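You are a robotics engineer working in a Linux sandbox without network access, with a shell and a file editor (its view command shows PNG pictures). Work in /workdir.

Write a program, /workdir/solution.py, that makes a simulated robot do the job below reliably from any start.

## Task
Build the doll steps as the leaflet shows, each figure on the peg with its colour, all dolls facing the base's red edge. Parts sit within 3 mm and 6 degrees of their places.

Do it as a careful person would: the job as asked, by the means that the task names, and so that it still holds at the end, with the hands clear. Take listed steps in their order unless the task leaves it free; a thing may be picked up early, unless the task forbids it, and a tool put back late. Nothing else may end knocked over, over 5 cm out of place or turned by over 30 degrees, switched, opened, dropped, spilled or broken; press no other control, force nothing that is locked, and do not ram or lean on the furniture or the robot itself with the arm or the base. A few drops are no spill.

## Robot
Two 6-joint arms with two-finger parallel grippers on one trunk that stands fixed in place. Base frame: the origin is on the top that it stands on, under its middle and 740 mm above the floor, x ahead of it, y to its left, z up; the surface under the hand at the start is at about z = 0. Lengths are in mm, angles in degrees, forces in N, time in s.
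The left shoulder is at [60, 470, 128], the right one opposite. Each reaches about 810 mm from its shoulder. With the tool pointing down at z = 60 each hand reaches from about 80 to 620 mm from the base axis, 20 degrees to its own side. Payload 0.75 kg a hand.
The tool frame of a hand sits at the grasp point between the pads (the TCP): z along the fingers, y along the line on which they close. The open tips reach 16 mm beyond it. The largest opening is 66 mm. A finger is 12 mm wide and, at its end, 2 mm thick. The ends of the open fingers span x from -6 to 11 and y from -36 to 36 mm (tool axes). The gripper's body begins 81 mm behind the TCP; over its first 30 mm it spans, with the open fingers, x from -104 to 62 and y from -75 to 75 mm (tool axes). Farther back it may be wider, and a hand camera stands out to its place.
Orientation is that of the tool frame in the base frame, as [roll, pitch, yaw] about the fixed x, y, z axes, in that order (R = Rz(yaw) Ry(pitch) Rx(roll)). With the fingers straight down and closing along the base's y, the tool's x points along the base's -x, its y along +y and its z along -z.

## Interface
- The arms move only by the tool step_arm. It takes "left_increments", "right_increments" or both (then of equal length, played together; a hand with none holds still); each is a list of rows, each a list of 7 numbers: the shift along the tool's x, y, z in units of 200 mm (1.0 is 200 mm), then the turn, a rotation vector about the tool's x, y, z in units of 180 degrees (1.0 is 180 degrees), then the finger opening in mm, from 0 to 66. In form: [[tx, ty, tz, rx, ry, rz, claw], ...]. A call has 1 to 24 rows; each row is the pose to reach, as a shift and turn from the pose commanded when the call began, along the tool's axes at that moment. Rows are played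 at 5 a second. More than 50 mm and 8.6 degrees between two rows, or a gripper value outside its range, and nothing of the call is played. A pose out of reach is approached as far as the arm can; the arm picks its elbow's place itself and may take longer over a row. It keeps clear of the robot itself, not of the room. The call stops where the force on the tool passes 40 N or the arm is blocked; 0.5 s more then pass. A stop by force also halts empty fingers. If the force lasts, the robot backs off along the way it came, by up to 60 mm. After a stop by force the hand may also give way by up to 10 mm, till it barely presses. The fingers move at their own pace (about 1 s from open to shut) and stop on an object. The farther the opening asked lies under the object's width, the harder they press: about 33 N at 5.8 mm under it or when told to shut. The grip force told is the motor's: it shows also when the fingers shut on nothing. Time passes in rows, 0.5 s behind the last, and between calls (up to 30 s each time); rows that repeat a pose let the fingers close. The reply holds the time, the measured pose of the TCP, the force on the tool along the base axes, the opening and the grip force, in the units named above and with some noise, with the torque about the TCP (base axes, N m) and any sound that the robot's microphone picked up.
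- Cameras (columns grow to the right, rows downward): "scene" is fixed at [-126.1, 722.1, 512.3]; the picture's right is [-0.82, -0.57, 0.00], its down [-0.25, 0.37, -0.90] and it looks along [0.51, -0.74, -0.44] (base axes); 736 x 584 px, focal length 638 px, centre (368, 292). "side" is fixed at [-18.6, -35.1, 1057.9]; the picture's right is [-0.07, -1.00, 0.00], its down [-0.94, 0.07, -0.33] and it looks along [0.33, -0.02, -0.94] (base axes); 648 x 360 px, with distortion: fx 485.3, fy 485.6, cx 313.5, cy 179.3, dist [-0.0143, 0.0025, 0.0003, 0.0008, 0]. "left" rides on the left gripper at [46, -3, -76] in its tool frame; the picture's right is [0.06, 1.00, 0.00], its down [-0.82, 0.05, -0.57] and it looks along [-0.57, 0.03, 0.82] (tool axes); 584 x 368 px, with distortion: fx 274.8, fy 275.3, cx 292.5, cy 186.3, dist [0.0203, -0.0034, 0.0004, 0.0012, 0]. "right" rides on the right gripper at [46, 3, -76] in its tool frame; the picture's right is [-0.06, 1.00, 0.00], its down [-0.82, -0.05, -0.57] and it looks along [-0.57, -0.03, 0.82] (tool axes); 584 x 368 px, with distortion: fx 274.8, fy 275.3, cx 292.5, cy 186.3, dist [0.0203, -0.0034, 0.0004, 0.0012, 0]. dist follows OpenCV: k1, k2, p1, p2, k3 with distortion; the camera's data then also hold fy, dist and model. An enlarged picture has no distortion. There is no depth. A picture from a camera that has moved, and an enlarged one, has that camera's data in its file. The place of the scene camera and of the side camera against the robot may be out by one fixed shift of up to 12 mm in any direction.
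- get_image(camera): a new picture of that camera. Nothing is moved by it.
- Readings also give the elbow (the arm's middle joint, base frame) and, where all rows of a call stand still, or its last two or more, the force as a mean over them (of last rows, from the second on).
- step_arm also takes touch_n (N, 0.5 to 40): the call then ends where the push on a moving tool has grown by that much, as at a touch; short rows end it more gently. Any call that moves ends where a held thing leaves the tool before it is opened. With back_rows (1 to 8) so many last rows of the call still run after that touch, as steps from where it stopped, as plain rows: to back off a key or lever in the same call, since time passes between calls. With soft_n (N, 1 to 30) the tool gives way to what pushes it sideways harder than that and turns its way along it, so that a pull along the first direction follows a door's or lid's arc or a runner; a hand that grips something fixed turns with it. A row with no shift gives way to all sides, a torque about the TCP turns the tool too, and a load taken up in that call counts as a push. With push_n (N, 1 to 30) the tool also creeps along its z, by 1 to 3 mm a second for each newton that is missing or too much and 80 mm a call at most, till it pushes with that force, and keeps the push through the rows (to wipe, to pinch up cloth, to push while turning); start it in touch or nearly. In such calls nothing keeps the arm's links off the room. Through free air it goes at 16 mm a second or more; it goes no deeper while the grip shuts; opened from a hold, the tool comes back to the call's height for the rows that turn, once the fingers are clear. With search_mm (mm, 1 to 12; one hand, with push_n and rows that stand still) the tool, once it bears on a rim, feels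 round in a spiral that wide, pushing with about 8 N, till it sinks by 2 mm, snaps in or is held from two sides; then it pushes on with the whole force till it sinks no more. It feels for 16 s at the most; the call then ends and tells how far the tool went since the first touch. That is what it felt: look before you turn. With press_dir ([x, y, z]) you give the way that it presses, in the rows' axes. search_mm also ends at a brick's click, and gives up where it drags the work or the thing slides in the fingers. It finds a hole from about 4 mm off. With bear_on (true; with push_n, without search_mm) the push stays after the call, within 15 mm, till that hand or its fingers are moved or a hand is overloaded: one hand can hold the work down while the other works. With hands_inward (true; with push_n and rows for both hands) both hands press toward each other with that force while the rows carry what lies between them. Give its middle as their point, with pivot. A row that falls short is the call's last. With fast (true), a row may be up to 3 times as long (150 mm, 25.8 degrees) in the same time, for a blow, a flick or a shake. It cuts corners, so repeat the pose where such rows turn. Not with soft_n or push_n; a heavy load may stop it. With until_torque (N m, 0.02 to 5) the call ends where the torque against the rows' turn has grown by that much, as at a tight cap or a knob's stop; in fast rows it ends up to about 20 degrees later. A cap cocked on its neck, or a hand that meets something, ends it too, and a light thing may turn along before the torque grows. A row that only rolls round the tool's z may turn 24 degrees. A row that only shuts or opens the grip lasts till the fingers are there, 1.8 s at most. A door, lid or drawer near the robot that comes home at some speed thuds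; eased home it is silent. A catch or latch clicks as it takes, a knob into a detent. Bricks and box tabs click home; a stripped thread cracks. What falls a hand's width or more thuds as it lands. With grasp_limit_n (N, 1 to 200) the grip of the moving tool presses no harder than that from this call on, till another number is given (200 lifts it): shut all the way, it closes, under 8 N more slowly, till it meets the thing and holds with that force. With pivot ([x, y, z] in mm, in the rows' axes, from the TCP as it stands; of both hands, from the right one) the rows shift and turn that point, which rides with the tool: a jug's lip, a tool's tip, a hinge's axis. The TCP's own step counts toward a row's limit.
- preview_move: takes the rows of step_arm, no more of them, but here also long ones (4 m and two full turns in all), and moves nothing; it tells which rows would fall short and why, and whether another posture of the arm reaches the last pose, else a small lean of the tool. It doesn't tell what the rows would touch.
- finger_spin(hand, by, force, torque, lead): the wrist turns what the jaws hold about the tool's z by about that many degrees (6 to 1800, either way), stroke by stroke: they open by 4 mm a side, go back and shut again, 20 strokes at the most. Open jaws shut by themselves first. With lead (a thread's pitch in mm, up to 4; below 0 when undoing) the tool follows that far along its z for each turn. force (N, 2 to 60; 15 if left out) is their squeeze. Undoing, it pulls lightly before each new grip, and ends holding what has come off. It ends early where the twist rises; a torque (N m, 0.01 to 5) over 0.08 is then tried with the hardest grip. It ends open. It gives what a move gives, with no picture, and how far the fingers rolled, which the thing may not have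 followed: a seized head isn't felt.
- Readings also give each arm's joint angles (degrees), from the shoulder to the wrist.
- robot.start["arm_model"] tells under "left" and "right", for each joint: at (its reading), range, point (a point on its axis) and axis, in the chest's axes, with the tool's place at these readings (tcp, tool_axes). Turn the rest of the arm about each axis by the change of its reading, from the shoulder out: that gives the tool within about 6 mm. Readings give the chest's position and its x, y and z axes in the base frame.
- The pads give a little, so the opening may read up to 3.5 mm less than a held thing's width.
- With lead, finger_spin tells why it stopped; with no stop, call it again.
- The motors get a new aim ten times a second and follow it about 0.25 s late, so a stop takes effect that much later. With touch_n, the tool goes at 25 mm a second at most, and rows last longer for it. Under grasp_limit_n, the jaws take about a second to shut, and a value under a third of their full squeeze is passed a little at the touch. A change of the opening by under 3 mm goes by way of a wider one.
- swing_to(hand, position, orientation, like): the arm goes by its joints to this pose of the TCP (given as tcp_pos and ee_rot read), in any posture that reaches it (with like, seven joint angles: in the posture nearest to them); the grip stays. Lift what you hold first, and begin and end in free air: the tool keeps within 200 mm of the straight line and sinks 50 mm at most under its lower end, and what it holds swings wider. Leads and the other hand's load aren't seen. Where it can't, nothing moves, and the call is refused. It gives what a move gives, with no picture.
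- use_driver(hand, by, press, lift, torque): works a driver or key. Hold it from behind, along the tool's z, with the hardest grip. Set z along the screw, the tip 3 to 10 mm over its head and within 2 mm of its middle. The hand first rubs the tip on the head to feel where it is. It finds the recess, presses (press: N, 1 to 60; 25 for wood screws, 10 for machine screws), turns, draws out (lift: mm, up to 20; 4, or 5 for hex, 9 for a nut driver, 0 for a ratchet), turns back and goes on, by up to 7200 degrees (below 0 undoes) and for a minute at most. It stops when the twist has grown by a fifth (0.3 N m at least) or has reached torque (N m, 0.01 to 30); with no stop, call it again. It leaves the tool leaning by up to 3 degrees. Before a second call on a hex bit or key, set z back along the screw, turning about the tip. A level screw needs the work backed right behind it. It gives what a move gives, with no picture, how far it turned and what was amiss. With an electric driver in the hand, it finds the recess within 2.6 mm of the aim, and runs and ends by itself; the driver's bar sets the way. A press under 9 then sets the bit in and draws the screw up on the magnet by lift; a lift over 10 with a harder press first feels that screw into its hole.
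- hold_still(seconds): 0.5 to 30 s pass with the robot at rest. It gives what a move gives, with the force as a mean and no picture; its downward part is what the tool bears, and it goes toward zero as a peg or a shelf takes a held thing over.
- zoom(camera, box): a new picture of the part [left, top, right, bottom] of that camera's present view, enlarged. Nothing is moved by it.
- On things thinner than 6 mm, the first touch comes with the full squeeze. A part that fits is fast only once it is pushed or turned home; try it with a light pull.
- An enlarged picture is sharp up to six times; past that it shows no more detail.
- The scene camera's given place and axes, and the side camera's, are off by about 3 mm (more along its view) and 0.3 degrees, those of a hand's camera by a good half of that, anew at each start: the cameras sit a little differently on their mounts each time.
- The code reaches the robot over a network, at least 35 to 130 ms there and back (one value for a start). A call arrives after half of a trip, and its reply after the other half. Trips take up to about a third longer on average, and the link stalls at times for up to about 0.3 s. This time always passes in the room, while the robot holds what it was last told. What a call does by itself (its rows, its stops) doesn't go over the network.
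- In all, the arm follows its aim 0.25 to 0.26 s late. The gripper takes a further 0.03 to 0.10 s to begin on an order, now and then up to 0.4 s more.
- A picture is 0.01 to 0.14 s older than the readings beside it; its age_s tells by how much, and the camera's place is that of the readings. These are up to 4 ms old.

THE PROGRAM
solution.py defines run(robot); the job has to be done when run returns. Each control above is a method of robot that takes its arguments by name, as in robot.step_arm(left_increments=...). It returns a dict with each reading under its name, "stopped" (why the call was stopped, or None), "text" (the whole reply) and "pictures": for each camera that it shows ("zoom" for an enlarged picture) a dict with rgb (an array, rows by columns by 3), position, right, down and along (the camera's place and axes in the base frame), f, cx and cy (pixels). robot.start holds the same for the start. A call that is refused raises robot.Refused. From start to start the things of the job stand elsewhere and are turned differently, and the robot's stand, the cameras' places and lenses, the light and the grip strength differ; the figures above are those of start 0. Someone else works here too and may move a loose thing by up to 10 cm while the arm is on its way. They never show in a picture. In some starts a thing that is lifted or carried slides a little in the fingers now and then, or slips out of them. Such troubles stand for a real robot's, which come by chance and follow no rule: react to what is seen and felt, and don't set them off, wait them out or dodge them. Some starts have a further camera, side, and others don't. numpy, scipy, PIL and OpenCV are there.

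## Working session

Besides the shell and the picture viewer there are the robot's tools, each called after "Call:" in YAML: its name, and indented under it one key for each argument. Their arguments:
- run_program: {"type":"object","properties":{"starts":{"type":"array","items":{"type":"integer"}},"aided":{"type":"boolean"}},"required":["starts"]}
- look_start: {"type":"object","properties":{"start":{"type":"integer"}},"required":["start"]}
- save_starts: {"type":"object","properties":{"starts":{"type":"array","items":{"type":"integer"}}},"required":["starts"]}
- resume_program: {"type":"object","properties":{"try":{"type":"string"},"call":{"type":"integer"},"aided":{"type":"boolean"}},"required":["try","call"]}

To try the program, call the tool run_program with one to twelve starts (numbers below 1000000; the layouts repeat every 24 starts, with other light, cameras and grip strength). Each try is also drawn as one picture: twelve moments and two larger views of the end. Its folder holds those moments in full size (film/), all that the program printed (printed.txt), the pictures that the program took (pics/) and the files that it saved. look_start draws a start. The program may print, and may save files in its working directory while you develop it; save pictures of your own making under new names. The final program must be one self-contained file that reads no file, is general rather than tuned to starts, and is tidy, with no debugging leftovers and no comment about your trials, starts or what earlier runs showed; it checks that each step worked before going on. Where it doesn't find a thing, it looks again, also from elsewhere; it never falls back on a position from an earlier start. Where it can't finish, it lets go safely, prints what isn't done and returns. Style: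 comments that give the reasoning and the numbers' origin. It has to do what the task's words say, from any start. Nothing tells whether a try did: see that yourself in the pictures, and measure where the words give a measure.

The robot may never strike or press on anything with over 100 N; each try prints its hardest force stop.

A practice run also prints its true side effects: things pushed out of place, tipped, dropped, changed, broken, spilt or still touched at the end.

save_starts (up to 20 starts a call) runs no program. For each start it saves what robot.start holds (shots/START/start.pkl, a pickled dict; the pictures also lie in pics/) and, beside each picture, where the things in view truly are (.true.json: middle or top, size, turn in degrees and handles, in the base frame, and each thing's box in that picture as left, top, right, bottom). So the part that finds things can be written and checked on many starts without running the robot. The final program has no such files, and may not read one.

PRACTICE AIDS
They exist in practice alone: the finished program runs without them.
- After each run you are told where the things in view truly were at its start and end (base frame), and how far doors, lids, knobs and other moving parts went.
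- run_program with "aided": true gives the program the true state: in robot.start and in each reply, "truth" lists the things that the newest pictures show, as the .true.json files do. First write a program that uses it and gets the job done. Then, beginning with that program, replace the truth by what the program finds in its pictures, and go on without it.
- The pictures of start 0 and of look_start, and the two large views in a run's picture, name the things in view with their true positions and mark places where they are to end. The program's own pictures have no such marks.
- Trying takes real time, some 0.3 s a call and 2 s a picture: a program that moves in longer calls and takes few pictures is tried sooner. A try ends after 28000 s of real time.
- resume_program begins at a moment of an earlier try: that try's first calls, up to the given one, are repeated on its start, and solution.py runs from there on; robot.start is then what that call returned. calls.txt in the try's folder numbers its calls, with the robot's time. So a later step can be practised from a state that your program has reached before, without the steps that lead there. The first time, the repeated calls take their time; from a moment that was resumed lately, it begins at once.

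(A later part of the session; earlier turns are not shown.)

```bash
cd /workdir; ls; ls src tools; wc -l src/* tools/*; cat src/a_math.py src/b_shape.py
```

```text
pics
runs
shots
solution.py
src
src_old
start0
tools
view
src:
__pycache__
a_math.py
b_shape.py
c_arm.py
d_sight.py
e_parts.py
f_eyes.py
f_find.py
g_bench.py
i_hands.py

tools:
__pycache__
ba.py
bp.py
cal.py
cal2.py
col2.py
col3.py
colours.py
cover.py
dev.py
dry.py
ex.py
ex1.py
ex2.py
fakerobot.py
feas.py
kin.py
leaf.py
leaf2.py
mont.py
ortho.py
pmodel.py
replay.py
show.py
sv.py
sv2.py
sv3.py
t1.py
t2.py
t3.py
t4.py
tf.py
truths.py
truths2.py
util.py
xp.py
      0 src/__pycache__
     95 src/a_math.py
    193 src/b_shape.py
    171 src/c_arm.py
    215 src/d_sight.py
     98 src/e_parts.py
    105 src/f_eyes.py
    152 src/f_find.py
    224 src/g_bench.py
    118 src/i_hands.py
      0 tools/__pycache__
     43 tools/ba.py
     15 tools/bp.py
     25 tools/cal.py
     21 tools/cal2.py
     15 tools/col2.py
     15 tools/col3.py
     24 tools/colours.py
     27 tools/cover.py
     19 tools/dev.py
     11 tools/dry.py
      7 tools/ex.py
     93 tools/ex1.py
     54 tools/ex2.py
     15 tools/fakerobot.py
     21 tools/feas.py
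     29 tools/kin.py
     12 tools/leaf.py
     17 tools/leaf2.py
     15 tools/mont.py
     12 tools/ortho.py
     50 tools/pmodel.py
     30 tools/replay.py
     10 tools/show.py
      4 tools/sv.py
      8 tools/sv2.py
      8 tools/sv3.py
     11 tools/t1.py
     13 tools/t2.py
     10 tools/t3.py
     10 tools/t4.py
     37 tools/tf.py
     10 tools/truths.py
     18 tools/truths2.py
     59 tools/util.py
     65 tools/xp.py
   2204 total
from functools import cache, cached_property
from itertools import product

import cv2
import numpy as np
from scipy.linalg import block_diag
from scipy.ndimage import gaussian_filter, gaussian_filter1d
from scipy.spatial.distance import cdist
from scipy.spatial.transform import Rotation

cv2.setNumThreads(1)
import sys; TRACE = lambda *a: sys.modules["dev"].trace(*a) if "dev" in sys.modules else None

# --------------------------------------------------------------------------------------
# Poses: 4 x 4 matrices, lengths in mm, angles in radians (DEG converts).
# --------------------------------------------------------------------------------------
DEG = np.pi / 180


def rot_x(a):
    c, s = np.cos(a), np.sin(a)
    return np.array([[1.0, 0, 0], [0, c, -s], [0, s, c]])


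def rot_y(a):
    c, s = np.cos(a), np.sin(a)
    return np.array([[c, 0, s], [0, 1.0, 0], [-s, 0, c]])


def rot_z(a):
    c, s = np.cos(a), np.sin(a)
    return np.array([[c, -s, 0], [s, c, 0], [0, 0, 1.0]])


def pose(R=None, p=(0, 0, 0)):
    T = np.eye(4)
    if R is not None:
        T[:3, :3] = R
    T[:3, 3] = p
    return T


def shift(x=0.0, y=0.0, z=0.0):
    return pose(None, (x, y, z))


def flat(x, y, z, yaw):
    """The pose of something that stands level."""
    return pose(rot_z(yaw), (x, y, z))


def inv(T):
    return pose(T[:3, :3].T, -T[:3, :3].T @ T[:3, 3])


def apply(T, points):
    return np.asarray(points, float) @ T[:3, :3].T + T[:3, 3]


def small(x):
    """Six numbers (shift, rotation vector) as a pose."""
    return pose(cv2.Rodrigues(np.array(x[3:6], float))[0], x[:3])


def six(T):
    """The inverse of small()."""
    return np.r_[T[:3, 3], Rotation.from_matrix(T[:3, :3]).as_rotvec()]


def between(A, B, share):
    """The pose at that share of the straight way from A to B."""
    return A @ small(six(inv(A) @ B) * share)


def gap(A, B):
    """How far two poses lie apart, as (mm, degrees)."""
    x = six(inv(A) @ B)
    return np.linalg.norm(x[:3]), np.linalg.norm(x[3:]) / DEG


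def yaw_of(T):
    return np.arctan2(T[1, 0] - T[0, 1], T[0, 0] + T[1, 1])


def wrap(a):
    return (a + np.pi) % (2 * np.pi) - np.pi


def unit(v):
    return v / (np.linalg.norm(v, axis=-1, keepdims=True) + 1e-12)


def spread(mm, degrees):
    """Six standard deviations, for shifts along and turns about x, y and z."""
    return np.r_[np.broadcast_to(mm, 3), np.broadcast_to(degrees, 3) * DEG].astype(float)
from a_math import *

# --------------------------------------------------------------------------------------
# Shapes: unions of boxes and upright cone sections. One model serves to predict the edges
# that a camera sees, to tell what hides what, and to keep the hands clear.
# --------------------------------------------------------------------------------------
(NOTHING, WOOD, PALE, FELT, RED, GREEN, YELLOW, ORANGE, WHITE, PINK, BLUE, PURPLE, BLACK, GREY,
 SKIN, BROWN, HEAD, HOLE) = range(18)


class Shape:
    def __init__(self):
        self.boxes, self.cones = [], []

    def box(self, paint, xs, ys, zs, frame=np.eye(4)):
        ends = np.array([xs, ys, zs], float)
        self.boxes.append((paint, frame @ shift(*ends.mean(1)), abs(ends[:, 1] - ends[:, 0]) / 2))
        return self

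    def lathe(self, x, y, profile):
        """A turned solid. Each (z, radius, paint) begins a section that ends at the next."""
        for (z0, r0, paint), (z1, r1, _) in zip(profile, profile[1:]):
            if z1 > z0:
                self.cones.append((paint, x, y, z0, z1, r0, r1))
        return self

    def disc(self, paint, x, y, z0, z1, radius):
        return self.lathe(x, y, [(z0, radius, paint), (z1, radius, paint)])

    def done(self):
        """Tabulates the solids, and points 1 mm apart along all their edges."""
        self.paint = np.array([b[0] for b in self.boxes] + [c[0] for c in self.cones], int)
        self.R = np.array([b[1][:3, :3] for b in self.boxes]).reshape(-1, 3, 3)
        self.middle = np.array([b[1][:3, 3] for b in self.boxes]).reshape(-1, 3)
        self.half = np.array([b[2] for b in self.boxes]).reshape(-1, 3)
        self.cone = np.array([c[1:] for c in self.cones], float).reshape(-1, 6).T
        points, along = [], []
        for _, T, half in self.boxes:
            for axis in range(3):
                n = int(2 * half[axis] + 0.63)
                for a, b in ((1, 1), (1, -1), (-1, 1), (-1, -1)):
                    p = np.tile(np.roll([0, a, b], axis) * half, (n, 1))
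                    p[:, axis] = ((np.arange(n) + 0.5) / n * 2 - 1) * half[axis]
                    points.append(apply(T, p))
                    along.append(np.tile(T[:3, axis], (n, 1)))
        rims = {(x, y, z, r) for _, x, y, z0, z1, r0, r1 in self.cones for z, r in ((z0, r0), (z1, r1))}
        for x, y, z, r in sorted(rims):
            a = np.linspace(0, 2 * np.pi, int(6.3 * r + 0.63), endpoint=False)
            points.append(np.c_[x + r * np.cos(a), y + r * np.sin(a), np.full(len(a), z)])
            along.append(np.c_[-np.sin(a), np.cos(a), 0 * a])
        self.points, self.along = np.vstack(points), np.vstack(along)
        self.lo, self.hi = self.points.min(0), self.points.max(0)
        self.centre, self.radius = (self.lo + self.hi) / 2, np.linalg.norm(self.hi - self.lo) / 2
        return self

    @cached_property
    def skin(self):
        """Random points on the surface, with their paints and normals, as seen from all round."""
        rng, found = np.random.default_rng(0), []
        for eye in self.centre + 2000 * unit(rng.normal(size=(40, 3))):
            rays = unit(rng.uniform(self.lo, self.hi, (150, 3)) - eye)
            t, paint, normal = self.cast(eye, rays)
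            found.append(np.c_[eye + t[:, None] * rays, paint, normal][np.isfinite(t)])
        found = rng.permutation(np.vstack(found))
        return found[:, :3], found[:, 3].astype(int), found[:, 4:]

    @cached_property
    def balls(self):
        """The surface as small balls (x, y, z, radius), close enough that no doll fits between."""
        points = np.vstack([self.points, self.skin[0]])
        points = points[np.unique(np.floor(points / (11 if self.radius < 50 else 17)), axis=0, return_index=True)[1]]
        return np.c_[points, np.zeros(len(points))]

    def edges(self, eye):
        """Edge points and their directions, with the cones' outlines as seen from the eye."""
        x, y, z0, z1, r0, r1 = self.cone
        points, along = [self.points], [self.along]
        slope = (r1 - r0) / (z1 - z0)
        cosine = (r0 + slope * (eye[2] - z0)) / (np.hypot(eye[0] - x, eye[1] - y) + 1e-9)
        length = np.hypot(z1 - z0, r1 - r0)
        for i in np.flatnonzero((abs(cosine) < 1) & (length > 0.9)):
            n = int(length[i] + 0.63)
            t = (np.arange(n)[:, None] + 0.5) / n
            for sign in (1, -1):
                a = np.arctan2(eye[1] - y[i], eye[0] - x[i]) + sign * np.arccos(cosine[i])
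                p = np.array([x[i] + r0[i] * np.cos(a), y[i] + r0[i] * np.sin(a), z0[i]])
                q = np.array([x[i] + r1[i] * np.cos(a), y[i] + r1[i] * np.sin(a), z1[i]])
                points.append(p + t * (q - p))
                along.append(np.tile((q - p) / length[i], (n, 1)))
        return np.vstack(points), np.vstack(along)

    def cast(self, eye, rays):
        """Where rays from the eye first hit: distance (inf if not), paint, surface normal."""
        hits, rows = [], np.arange(len(rays))
        with np.errstate(divide="ignore", invalid="ignore"):
            if self.boxes:
                o = np.einsum("mji,mj->im", self.R, eye - self.middle)
                d = [rays @ self.R[:, :, k].T + 1e-12 for k in range(3)]
                enter = [(-np.sign(d[k]) * self.half[:, k] - o[k]) / d[k] for k in range(3)]
                leave = [enter[k] + 2 * self.half[:, k] / abs(d[k]) for k in range(3)]
                t = np.maximum(np.maximum(enter[0], enter[1]), enter[2])
                hits.append(np.where((t > 0) & (t <= np.minimum(np.minimum(leave[0], leave[1]), leave[2])),
                                     t, np.inf))
            if self.cones:
                x, y, z0, z1, r0, r1 = self.cone
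                slope = (r1 - r0) / (z1 - z0)
                ox, oy, radius = eye[0] - x, eye[1] - y, r0 + slope * (eye[2] - z0)
                dx, dy, dz = rays[:, :1], rays[:, 1:2], rays[:, 2:] + 1e-12
                a = dx * dx + dy * dy - (slope * dz) ** 2
                b = ox * dx + oy * dy - radius * slope * dz
                wall = (-b - np.sqrt(b * b - a * (ox * ox + oy * oy - radius * radius))) / a
                z = eye[2] + wall * dz
                wall = np.where((z >= z0) & (z <= z1) & (wall > 0), wall, np.inf)
                lid = (np.where(dz < 0, z1, z0) - eye[2]) / dz
                inside = (ox + lid * dx) ** 2 + (oy + lid * dy) ** 2 <= np.where(dz < 0, r1, r0) ** 2
                lid = np.where(inside & (lid > 0), lid, np.inf)
                hits.append(np.minimum(wall, lid))
        hits = np.hstack(hits)
        first = hits.argmin(1)
        t = hits[rows, first]
        normal = np.zeros((len(rays), 3))
        i = np.flatnonzero(np.isfinite(t) & (first < len(self.boxes)))
        if len(i):
            normal[i] = self.R[first[i], :, np.argmax([e[i, first[i]] for e in enter], 0)]
        i = np.flatnonzero(np.isfinite(t) & (first >= len(self.boxes)))
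        if len(i):
            c = first[i] - len(self.boxes)
            out = unit(eye[:2] + t[i, None] * rays[i, :2] - np.c_[x[c], y[c]])
            normal[i] = np.where((lid[i, c] < wall[i, c])[:, None], [0, 0, 1.0], unit(np.c_[out, -slope[c]]))
        normal *= -np.sign(np.sum(normal * rays, 1, keepdims=True))
        return t, np.where(np.isfinite(t), self.paint[first], NOTHING), normal

    def distance(self, points):
        """The distance of each point from the shape, below zero inside it."""
        parts = []
        if self.boxes:
            offset = np.einsum("mji,mj->im", self.R, self.middle)
            d = [abs(points @ self.R[:, :, k].T - offset[k]) - self.half[:, k] for k in range(3)]
            parts.append(np.sqrt(sum(np.maximum(e, 0) ** 2 for e in d))
                         + np.minimum(np.maximum(np.maximum(d[0], d[1]), d[2]), 0))
        if self.cones:
            x, y, z0, z1, r0, r1 = self.cone
            z = points[:, 2:]
            radius = r0 + (r1 - r0) * np.clip((z - z0) / (z1 - z0), 0, 1)
            dr = np.hypot(points[:, :1] - x, points[:, 1:2] - y) - radius
            dz = np.maximum(z0 - z, z - z1)
            parts.append(np.hypot(np.maximum(dr, 0), np.maximum(dz, 0)) + np.minimum(np.maximum(dr, dz), 0))
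        return np.hstack(parts).min(1)


class Body:
    """A shape that rides on its parent; local is its pose in the parent's frame."""

    def __init__(self, name, shape, local, parent=None):
        self.name, self.shape, self.local, self.parent = name, shape, local, parent

    @property
    def T(self):
        return self.local if self.parent is None else self.parent.T @ self.local

    def put(self, T, parent):
        self.local, self.parent = inv(parent.T) @ T, parent

    def rides_on(self, other):
        return self is other or (self.parent is not None and self.parent.rides_on(other))

    def doubt(self, frame, mm, degrees):
        """The square root of a pose covariance, from spreads along and about the frame's axes."""
        T = inv(self.T) @ frame
        R = T[:3, :3]
        return np.block([[R, np.cross(T[:3, 3], R.T).T], [np.zeros((3, 3)), R]]) * spread(mm, degrees)

    def level_doubt(self, mm, degrees, sink=0.0, lean=0.0):
        """doubt() for a thing that may have slid and turned on what it rests on."""
        return self.doubt(shift(*apply(self.T, self.shape.centre)), (mm, mm, sink), (lean, lean, degrees))


def cast(bodies, eye, rays):
    """Shape.cast over many bodies, with unit rays in the base frame."""
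    t, paint, normal = np.full(len(rays), np.inf), np.zeros(len(rays), int), np.zeros((len(rays), 3))
    for body in bodies:
        T = body.T
        R = T[:3, :3]
        o, d = R.T @ (eye - T[:3, 3]), rays @ R + 1e-12
        a, b = (body.shape.lo - 0.5 - o) / d, (body.shape.hi + 0.5 - o) / d
        enter, leave = np.minimum(a, b).max(1), np.maximum(a, b).min(1)
        i = np.flatnonzero((enter < leave) & (leave > 0) & (enter < t))
        if len(i):
            ti, pi, ni = body.shape.cast(o, d[i])
            nearer = ti < t[i]
            i = i[nearer]
            t[i], paint[i], normal[i] = ti[nearer], pi[nearer], ni[nearer] @ R.T
    return t, paint, normalwc: src/__pycache__: Is a directory
wc: tools/__pycache__: Is a directory
```

```bash
cd /workdir; cat src/c_arm.py src/d_sight.py
```

```text
from b_shape import *

# --------------------------------------------------------------------------------------
# The arms. Link lengths and joint ranges are those of robot.start["arm_model"]; the
# ranges are drawn in by a few degrees, so that the soft joints never lean on a stop.
# --------------------------------------------------------------------------------------
UPPER, BEND, FORE, HAND = np.hypot(300, 59.55), np.arctan2(59.55, 300), 300.0, 199.7
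LOWEST = np.array([-170, -100, 22, -170, 12, -170]) * DEG
HIGHEST = np.array([170, 67, 165, 170, 123, 170]) * DEG
OPEN = 66.0
# What may be wrong between the readings and the camera: six joint zeros, the camera's
# seat, the joints' give under their load (per N m), and the seat of the whole arm.
ARM_SPREAD = np.r_[np.full(6, 3 * DEG), spread(1.5, 0.2), np.array([0, 0.3, 0.5, 1, 1, 1]) * DEG,
                   spread(1.5, 0.2)]
# How far a joint comes to rest from its aim, by sag and friction: after it has turned
# toward lower angles, when it is left alone, and after it has turned toward higher ones.
LAG = np.array([[0.13, 1.15, 0.8, 0.22, 0.28, 0.22], [0, 0.75, 0.42, 0, 0.12, 0],
                [-0.12, 0.25, 0.05, -0.2, -0.1, -0.22]]) * DEG
SAG = LAG[1]
# The hand as balls (x, y, z, radius) in the tool frame; a finger's y counts from its pad.
FINGER = np.array([(x, r, z, r) for z, r, xs in (
    (14.5, 1.5, (-2, 3, 8)), (8, 2.7, (-3.5, 3, 9.5)), (-1, 4.5, (-4.5, 3, 10.5)), (-13, 6.7, (-6, 12)),
    (-27, 9.5, (-8.5, 14.5)), (-45, 12.5, (-12, 18)), (-65, 12.5, (-9, 15))) for x in xs])
PALM = np.array([(x, y, -91, 17) for x in (-9, 19) for y in (-61, -37, -12, 12, 37, 61)]
                + [(50, 0, -86, 17)] + [(x, 0, -124, 29) for x in (-40, -65, -91)]
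                + [(0, 0, z, 42) for z in (-135, -170, -205)], float)


class Trouble(Exception):
    """A step did not go as planned; the caller looks again and tries anew."""


def read_pose(reply, name):
    turn = Rotation.from_euler("xyz", reply[name + "_ee_rot"], degrees=True)
    return pose(turn.as_matrix(), reply[name + "_tcp_pos"])


def hand_balls(width):
    finger = FINGER + [0, width / 2, 0, 0]
    return np.vstack([finger, finger * [1, -1, 1, 1], PALM])


class Arm:
    """One arm. q holds the joints as read and aim the joints as last commanded.

    hand is the tool frame as a Body: where the readings put it once the arm's errors are
    allowed for, corrected by rest, what the latest picture showed beyond that.
    """

    def __init__(self, robot, name):
        self.robot, self.name = robot, name
        self.shoulder = np.array([60, 470.0 if name == "left" else -470.0, 128])
        self.errors, self.rest = np.zeros(len(ARM_SPREAD)), np.eye(4)
        self.way, self.urge = np.zeros(6, int), np.zeros(6)
        self.hand, self.held, self.grip = Body(name, None, np.eye(4)), None, OPEN
        self.take(robot.start)
        self.aim = self.q

    def take(self, reply):
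        self.reading = read_pose(reply, self.name)
        self.q = self.joints(self.reading)
        self.width = reply[self.name + "_grip_width"]
        self.force = np.array(reply[self.name + "_contact_force"])
        self.hand.local = self.tool(self.q)
        return reply

    def links(self, q):
        """The frames of the upper arm at the shoulder, the forearm at the elbow, and the tool."""
        waist = rot_z(q[0])
        upper = pose(waist @ rot_y(q[1] + BEND), self.shoulder)
        fore = pose(waist @ rot_y(q[1] + q[2]), self.shoulder + UPPER * upper[:3, 2])
        R = fore[:3, :3] @ rot_z(q[3]) @ rot_y(q[4]) @ rot_z(q[5])
        return upper, fore, pose(R, fore[:3, 3] + FORE * fore[:3, 2] + HAND * R[:, 2])

    def joints(self, T):
        """The joints that read as this pose, elbow up; out of reach, the arm is stretched."""
        w = T[:3, 3] - HAND * T[:3, 2] - self.shoulder
        bend = np.arccos(np.clip((w @ w - UPPER ** 2 - FORE ** 2) / (2 * UPPER * FORE), -1, 1))
        lean = np.arctan2(np.hypot(w[0], w[1]), w[2]) - np.arctan2(FORE * np.sin(bend), UPPER + FORE * np.cos(bend))
        waist = np.arctan2(w[1], w[0])
        M = (rot_z(waist) @ rot_y(lean + bend)).T @ T[:3, :3]
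        return np.array([waist, lean - BEND, bend + BEND, np.arctan2(M[1, 2], M[0, 2]),
                         np.arccos(np.clip(M[2, 2], -1, 1)), np.arctan2(M[2, 1], -M[2, 0])])

    def load(self, q):
        """The weight's torque on each joint in N m, for links of 0.8, 0.7 and 0.9 kg."""
        upper, fore, tool = self.links(q)
        elbow, wrist = fore[:3, 3], tool[:3, 3] - HAND * tool[:3, 2]
        hand = 0.9 * (tool[:3, :3] @ [-8, 0, 75.0])
        at_elbow = hand + 1.25 * (wrist - elbow)
        at_shoulder = at_elbow + 2.0 * (elbow - self.shoulder)
        pitch = fore[:3, :3] @ rot_z(q[3])[:, 1]
        pairs = ((upper[:, 1], at_shoulder), (fore[:, 1], at_elbow), (fore[:, 2], hand), (pitch, hand),
                 (tool[:, 2], hand))
        return 9.81e-3 * np.array([0] + [axis[1] * m[0] - axis[0] * m[1] for axis, m in pairs])

    def seat(self, errors):
        return shift(*self.shoulder) @ small(errors[18:24]) @ shift(*-self.shoulder)

    def true(self, q, errors):
        """Where the fingers are at these readings, if the arm has these errors."""
        return self.seat(errors) @ self.links(q + errors[:6] + errors[12:18] * self.load(q))[2]

    def tool(self, q):
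        return self.true(q, self.errors) @ self.rest

    def solve(self, T, spare=0.0):
        """The readings that put the fingers at T; None unless each joint has spare degrees left."""
        e = self.errors
        real = self.joints(inv(self.seat(e)) @ T @ inv(self.rest))
        q = real - e[:6]
        if np.any(q < LOWEST - 0.1) or np.any(q > HIGHEST + 0.1) or real[2] < BEND + 5 * DEG:
            return None
        for _ in range(2):
            q = real - e[:6] - e[12:18] * self.load(q)
        return q if np.all((q > LOWEST + spare * DEG) & (q < HIGHEST - spare * DEG)) else None

    def balls(self, q, width):
        """Balls (x, y, z, radius) round the hand, the forearm and the upper arm."""
        upper, fore, _ = self.links(q + self.errors[:6])
        hand = hand_balls(width)
        along = np.array([[0, 0, z] for z in (50, 100, 150, 200, 250, 300)])
        links = np.vstack([apply(fore, along - [0, 0, 50]), apply(upper, along[2:])])
        return np.vstack([np.c_[apply(self.tool(q), hand[:, :3]), hand[:, 3]], np.c_[links, np.full(10, 42)]])

    def play(self, aims, grip=None):
        """Sends joint aims as rows of poses, each relative to the command before the call."""
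        self.grip = self.grip if grip is None else float(np.clip(grip, 0, OPEN))
        steps = []
        for a, b in zip([self.aim, *aims], aims):
            # A row may move 50 mm and turn 8.6 degrees.
            mm, degrees = gap(self.links(a)[2], self.links(b)[2])
            steps += list(np.linspace(a, b, int(max(mm / 46, degrees / 8)) + 2)[1:])
        for first in range(0, len(steps), 24):
            origin, part = inv(self.links(self.aim)[2]), steps[first:first + 24]
            rows = [[*(six(origin @ self.links(q)[2]) / np.repeat([200, np.pi], 3)).tolist(), self.grip]
                    for q in part]
            reply = self.take(self.robot.step_arm(**{self.name + "_increments": rows}))
            self.aim = part[-1]
            TRACE("play", self, part)
            if reply["stopped"]:
                self.sync()
                raise Trouble(f"the {self.name} arm stopped: {reply['stopped']}")

    def sync(self):
        """After a stop the robot's command is unknown; a swing to where the arm is sets it anew."""
        self.aim = self.q - SAG
        T = self.links(self.aim)[2]
        self.take(self.robot.swing_to(
            hand=self.name, position=T[:3, 3].tolist(),
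            orientation=Rotation.from_matrix(T[:3, :3]).as_euler("xyz", degrees=True).tolist()))

    def follow(self, path, grip=None):
        """Takes the joints through these readings, aiming past each by its lag."""
        aims, self.way, self.urge = [], np.zeros(6, int), np.zeros(6)
        for last, q in zip([self.q, *path], path):
            self.way = np.where(abs(q - last) > 0.01 * DEG, np.sign(q - last), self.way).astype(int)
            aims.append(q - LAG[self.way + 1, range(6)])
        self.play(aims, grip)

    def nudge(self, goal, slack):
        """One small correction toward these readings.

        A joint within its slack is aimed at the middle of its friction, so that it sticks.
        One that has not followed the last aim is urged harder.
        """
        off = goal - self.q
        way = (np.sign(off) * (abs(off) > slack)).astype(int)
        self.urge = np.clip(self.urge + 0.6 * off, -DEG, DEG) * (way == self.way) * abs(way)
        self.way = way
        self.play([np.where(way, goal, self.q) - LAG[way + 1, range(6)] + self.urge])
from b_shape import *


class View:
    """One picture. mount is the camera's pose on the hand, a Body, that carries it."""

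    def __init__(self, picture, hand, mount):
        self.rgb = np.asarray(picture["rgb"], np.float32)
        self.f, self.c = picture["f"], np.array([picture["cx"], picture["cy"]]) - 0.5
        self.size = np.array(self.rgb.shape[1::-1])
        self.hand, self.mount = hand, mount
        self.free = np.ones(self.rgb.shape[:2], bool)

    @property
    def camera(self):
        return self.hand.T @ self.mount

    def hide(self, points):
        """Leaves the outline of these points (camera frame) out of every search."""
        outline = np.clip(self.project(points), -5000, 5000)
        mask = self.free.astype(np.uint8)
        cv2.fillConvexPoly(mask, cv2.convexHull(np.rint(outline).astype(np.int32)), 0)
        self.free = mask > 0

    def project(self, X):
        """Points in the camera's frame to pixels."""
        return self.f * X[..., :2] / np.maximum(X[..., 2:], 1e-6) + self.c

    def rays(self, pixels):
        xy = (pixels - self.c) / self.f
        return unit(np.concatenate([xy, np.ones_like(xy[..., :1])], -1))

    def usable(self, pixels):
        at = np.rint(np.clip(pixels, 0, self.size - 1)).astype(int)
        return np.all((pixels > 1) & (pixels < self.size - 2), -1) & self.free[at[..., 1], at[..., 0]]

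    def sample(self, pixels):
        return cv2.remap(self.rgb, pixels.astype(np.float32), None, cv2.INTER_LINEAR,
                         borderMode=cv2.BORDER_REPLICATE)


def chroma(rgb):
    """Colour without brightness: red against green, and yellow against blue."""
    r, g, b = rgb[..., 0], rgb[..., 1], rgb[..., 2]
    return np.stack([r - g, (r + g - 2 * b) / 1.732], -1) / (np.maximum(np.maximum(r, g), b) + 20)[..., None]


COLOURS = np.zeros((18, 3)) + 128
COLOURS[WOOD:] = [(180, 122, 85), (200, 155, 90), (150, 150, 150), (190, 38, 42), (40, 125, 65), (225, 180, 40),
                  (205, 88, 24), (225, 222, 218), (225, 105, 165), (45, 80, 185), (100, 45, 150), (45, 42, 42),
                  (150, 155, 165), (220, 175, 135), (130, 82, 48), (45, 42, 42), (45, 42, 42)]
TINT = chroma(COLOURS)


def likeness(rgb, paint):
    """From 0 to 1, whether a colour can be that paint. Gloss pales a paint but keeps its hue."""
    seen, tint = chroma(rgb), TINT[paint]
    strength = np.clip(np.sum(seen * tint, -1) / (np.sum(tint * tint, -1) + 1e-9), 0.6, 1.2)
    miss = np.sum((seen - strength[..., None] * tint) ** 2, -1)
    return np.where((paint == NOTHING) | (paint >= HEAD), 0.8, 0.1 + 0.9 * np.exp(-miss / (2 * 0.13 ** 2)))


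def visible_edges(view, body, scene, spacing):
    """The body's edge points that should show in the view, about spacing pixels apart.

    Gives the points (body frame), their pixels, the edge's normal in the picture, and the
    paints behind and ahead along that normal.
    """
    camera = view.camera
    to_camera = inv(camera) @ body.T
    points, along = body.shape.edges(inv(to_camera)[:3, 3])
    X = apply(to_camera, points)
    pixels = view.project(X)
    run = view.project(X + 0.1 * along @ to_camera[:3, :3].T) - pixels
    # The golden ratio thins the points evenly, however long an edge looks.
    keep = (np.arange(len(X)) * 0.618034 % 1 < np.linalg.norm(run, axis=1) * 10 / spacing)
    keep &= (X[:, 2] > 15) & view.usable(pixels)
    points, pixels, depth = points[keep], pixels[keep], np.linalg.norm(X[keep], axis=1)
    normal = unit(run[keep][:, ::-1] * [1, -1])
    # Four rays across the edge: it has to be in front, part two different surfaces, and
    # have no other edge within two pixels that would blur into it.
    across = pixels + np.array([-1.4, -0.3, 0.3, 1.4])[:, None, None] * normal
    t, paint, face = cast(scene, camera[:3, 3], view.rays(across.reshape(-1, 2)) @ camera[:3, :3].T)
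    t, paint, face = np.minimum(t, 1e4).reshape(4, -1), paint.reshape(4, -1), face.reshape(4, -1, 3)

    def alike(a, b, step):
        smooth = (np.sum(face[a] * face[b], 1) > 0.75) & (abs(t[a] - t[b]) < step * depth / view.f)
        return (paint[a] == paint[b]) & (smooth | (paint[a] == NOTHING))

    good = abs(np.minimum(t[1], t[2]) - depth) < 0.5 + 4 * depth / view.f
    good &= ~alike(1, 2, 8) & alike(0, 1, 20) & alike(2, 3, 20)
    return points[good], pixels[good], normal[good], paint[1, good], paint[2, good]


def edge_peaks(view, pixels, normal, behind, ahead, reach):
    """For each edge point, the weight of a real edge at each half pixel along its normal."""
    offsets = np.arange(-2 * reach - 4, 2 * reach + 5) / 2
    line = pixels[:, None] + offsets[:, None] * normal[:, None]
    sideways = (normal[:, ::-1] * [1, -1])[:, None]
    # The mean of five parallel lines quiets the grain of the felt and of the camera.
    rgb = sum(view.sample(line + k * sideways) for k in (-2.4, -1.2, 0, 1.2, 2.4)) / 5
    change = np.linalg.norm(rgb[:, 4:] - rgb[:, :-4], axis=2)
    top = (change[:, 1:-1] > change[:, :-2]) & (change[:, 1:-1] >= change[:, 2:])
    i, j = np.nonzero(top & view.usable(line[:, 3:-3]))
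    j = j + 1
    low, mid, high = change[i, j - 1], change[i, j], change[i, j + 1]
    where = j + 0.5 * (low - high) / (low - 2 * mid + high)
    first, second = rgb[i, np.maximum(j - 2, 0)], rgb[i, np.minimum(j + 6, len(offsets) - 1)]
    contrast = mid / (np.linalg.norm(first + second, axis=1) / 2 + 40)
    weight = contrast ** 3 / (contrast ** 3 + 0.15 ** 3)
    weight *= likeness(first, behind[i]) * likeness(second, ahead[i])
    # Where a line crosses many edges, finding one of them says little.
    weight /= np.maximum(np.bincount(i, weight, len(pixels)) / (1 + reach / 15), 1)[i]
    table = np.zeros((2,) + change.shape)
    table[0, i, j], table[1, i, j] = weight, weight * (where / 2 - reach - 1)
    return table


def best_match(table, J, start, sigma, tries, rng):
    """The change of the unknowns (in units of their spread) that lays the edges on the peaks.

    J gives each edge point's shift in pixels per unit. From several random guesses, each
    point is drawn to the peaks near it, with "near" narrowing from round to round.
    """
    count, width = table.shape[1:]
    rows, reach = np.arange(count), (width - 1) / 4
    x = np.vstack([np.zeros(len(start)), rng.normal(size=(tries - 1, len(start))) - start])
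    outer = (J[:, :, None] * J[:, None, :]).reshape(count, -1)
    for blur in sigma:
        mass, moment = gaussian_filter1d(table, 2 * blur, axis=2, mode="constant") * (5 * blur)
        # Neighbouring points share their errors (light, blur), so each counts for less.
        trust = 1 / (4 * blur * blur)
        for _ in range(3):
            moved = x @ J.T
            at = np.clip(np.rint(2 * (moved + reach)).astype(int), 0, width - 1)
            near = mass[rows, at] * (abs(moved) < reach + 1)
            weight = trust * near / (near + 0.15)
            target = moment[rows, at] / (mass[rows, at] + 1e-9)
            H = (weight @ outer).reshape(-1, len(start), len(start)) + np.eye(len(start))
            x = np.linalg.solve(H, ((weight * target) @ J - start)[..., None])[..., 0]
        score = np.log1p(near / 0.15).sum(1) - np.sum((x + start) ** 2, 1)
        order = np.argsort(-score)[:max(6, len(x) // 2)]
        x, H, near = x[order], H[order], near[order]
    return x[0], H[0], near[0]


class Fit:
    """How well the pictures bore the model out: for each body, seen is the number of its edge
    points that should show and support the share of them found."""

    def __init__(self, tracked, owner, near, state, root, covariance):
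        self.seen = {b: int(np.sum(owner == k)) for k, b in enumerate(tracked)}
        self.support = {b: np.sum(near[owner == k] > 0.15) / max(self.seen[b], 1) for k, b in enumerate(tracked)}
        self.found = np.sum(near > 0.15) / (len(near) + 10)
        self.score = np.log1p(near / 0.15).sum() - state @ state
        self.change = (root @ state).reshape(-1, 6)
        self.covariance = root @ covariance @ root.T

    def shows(self, body, points=20, share=0.55):
        return self.seen.get(body, 0) >= points and self.support[body] >= share


def fit(views, free, tracked, scene, wide=True):
    """Moves the free bodies, and all that rides on them, till the tracked ones' edges match.

    free gives each body's doubt(); the hands that carry the cameras may be among them.
    The scene holds whatever can hide an edge.
    """
    rng = np.random.default_rng(0)
    start = [b.local for b in free]
    root = block_diag(*free.values())
    root = root[:, root.any(0)]
    state = np.zeros(root.shape[1])
    for stage in range(0 if wide else 1, 4):
        found, rows, owner = [], [], []
        for view in views:
            camera = view.camera
            for k, body in enumerate(tracked):
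                if not in_sight(view, body):
                    continue
                points, pixels, normal, *paints = visible_edges(view, body, scene, 6 if stage else 9)
                if not len(points):
                    continue
                X = apply(inv(camera) @ body.T, points)
                pull = np.c_[normal, -np.sum(normal * X[:, :2], 1) / X[:, 2]] * view.f / X[:, 2:]
                J = np.zeros((len(X), len(root)))
                for n, node in enumerate(free):
                    sign = body.rides_on(node) - view.hand.rides_on(node)
                    if sign:
                        to_node = inv(node.T) @ camera
                        g = pull @ to_node[:3, :3].T
                        J[:, 6 * n:6 * n + 6] = sign * np.c_[g, np.cross(apply(to_node, X), g)]
                found.append((view, pixels, normal, *paints))
                rows.append(J @ root)
                owner += [k] * len(X)
        near, H = np.zeros(0), np.eye(len(state))
        if not found:
            break
        J = np.vstack(rows)
        doubt = np.percentile(np.linalg.norm(J, axis=1), 85)
        reach = int(np.clip(2.5 * doubt, 5, 70)) if stage == 0 else (int(np.clip(doubt, 5, 9)), 4, 3)[stage - 1]
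        table = np.concatenate([edge_peaks(*f, reach) for f in found], 1)
        blurs = [b for b in (12, 7, 4, 2.4, 1.4, 0.8) if b <= max(reach / 3, 0.8)]
        step, H, near = best_match(table, J, state, blurs, (48, 1, 1, 1)[stage], rng)
        state += step
        for body, local, change in zip(free, start, (root @ state).reshape(-1, 6)):
            body.local = local @ small(change)
    return Fit(tracked, np.array(owner, int), near, state, root, np.linalg.inv(H))


def in_sight(view, body):
    X = apply(inv(view.camera) @ body.T, body.shape.centre)
    margin = body.shape.radius * 1.6
    return np.all((X[:2] > -view.c / view.f * X[2] - margin)
                  & (X[:2] < (view.size - view.c) / view.f * X[2] + margin))
```

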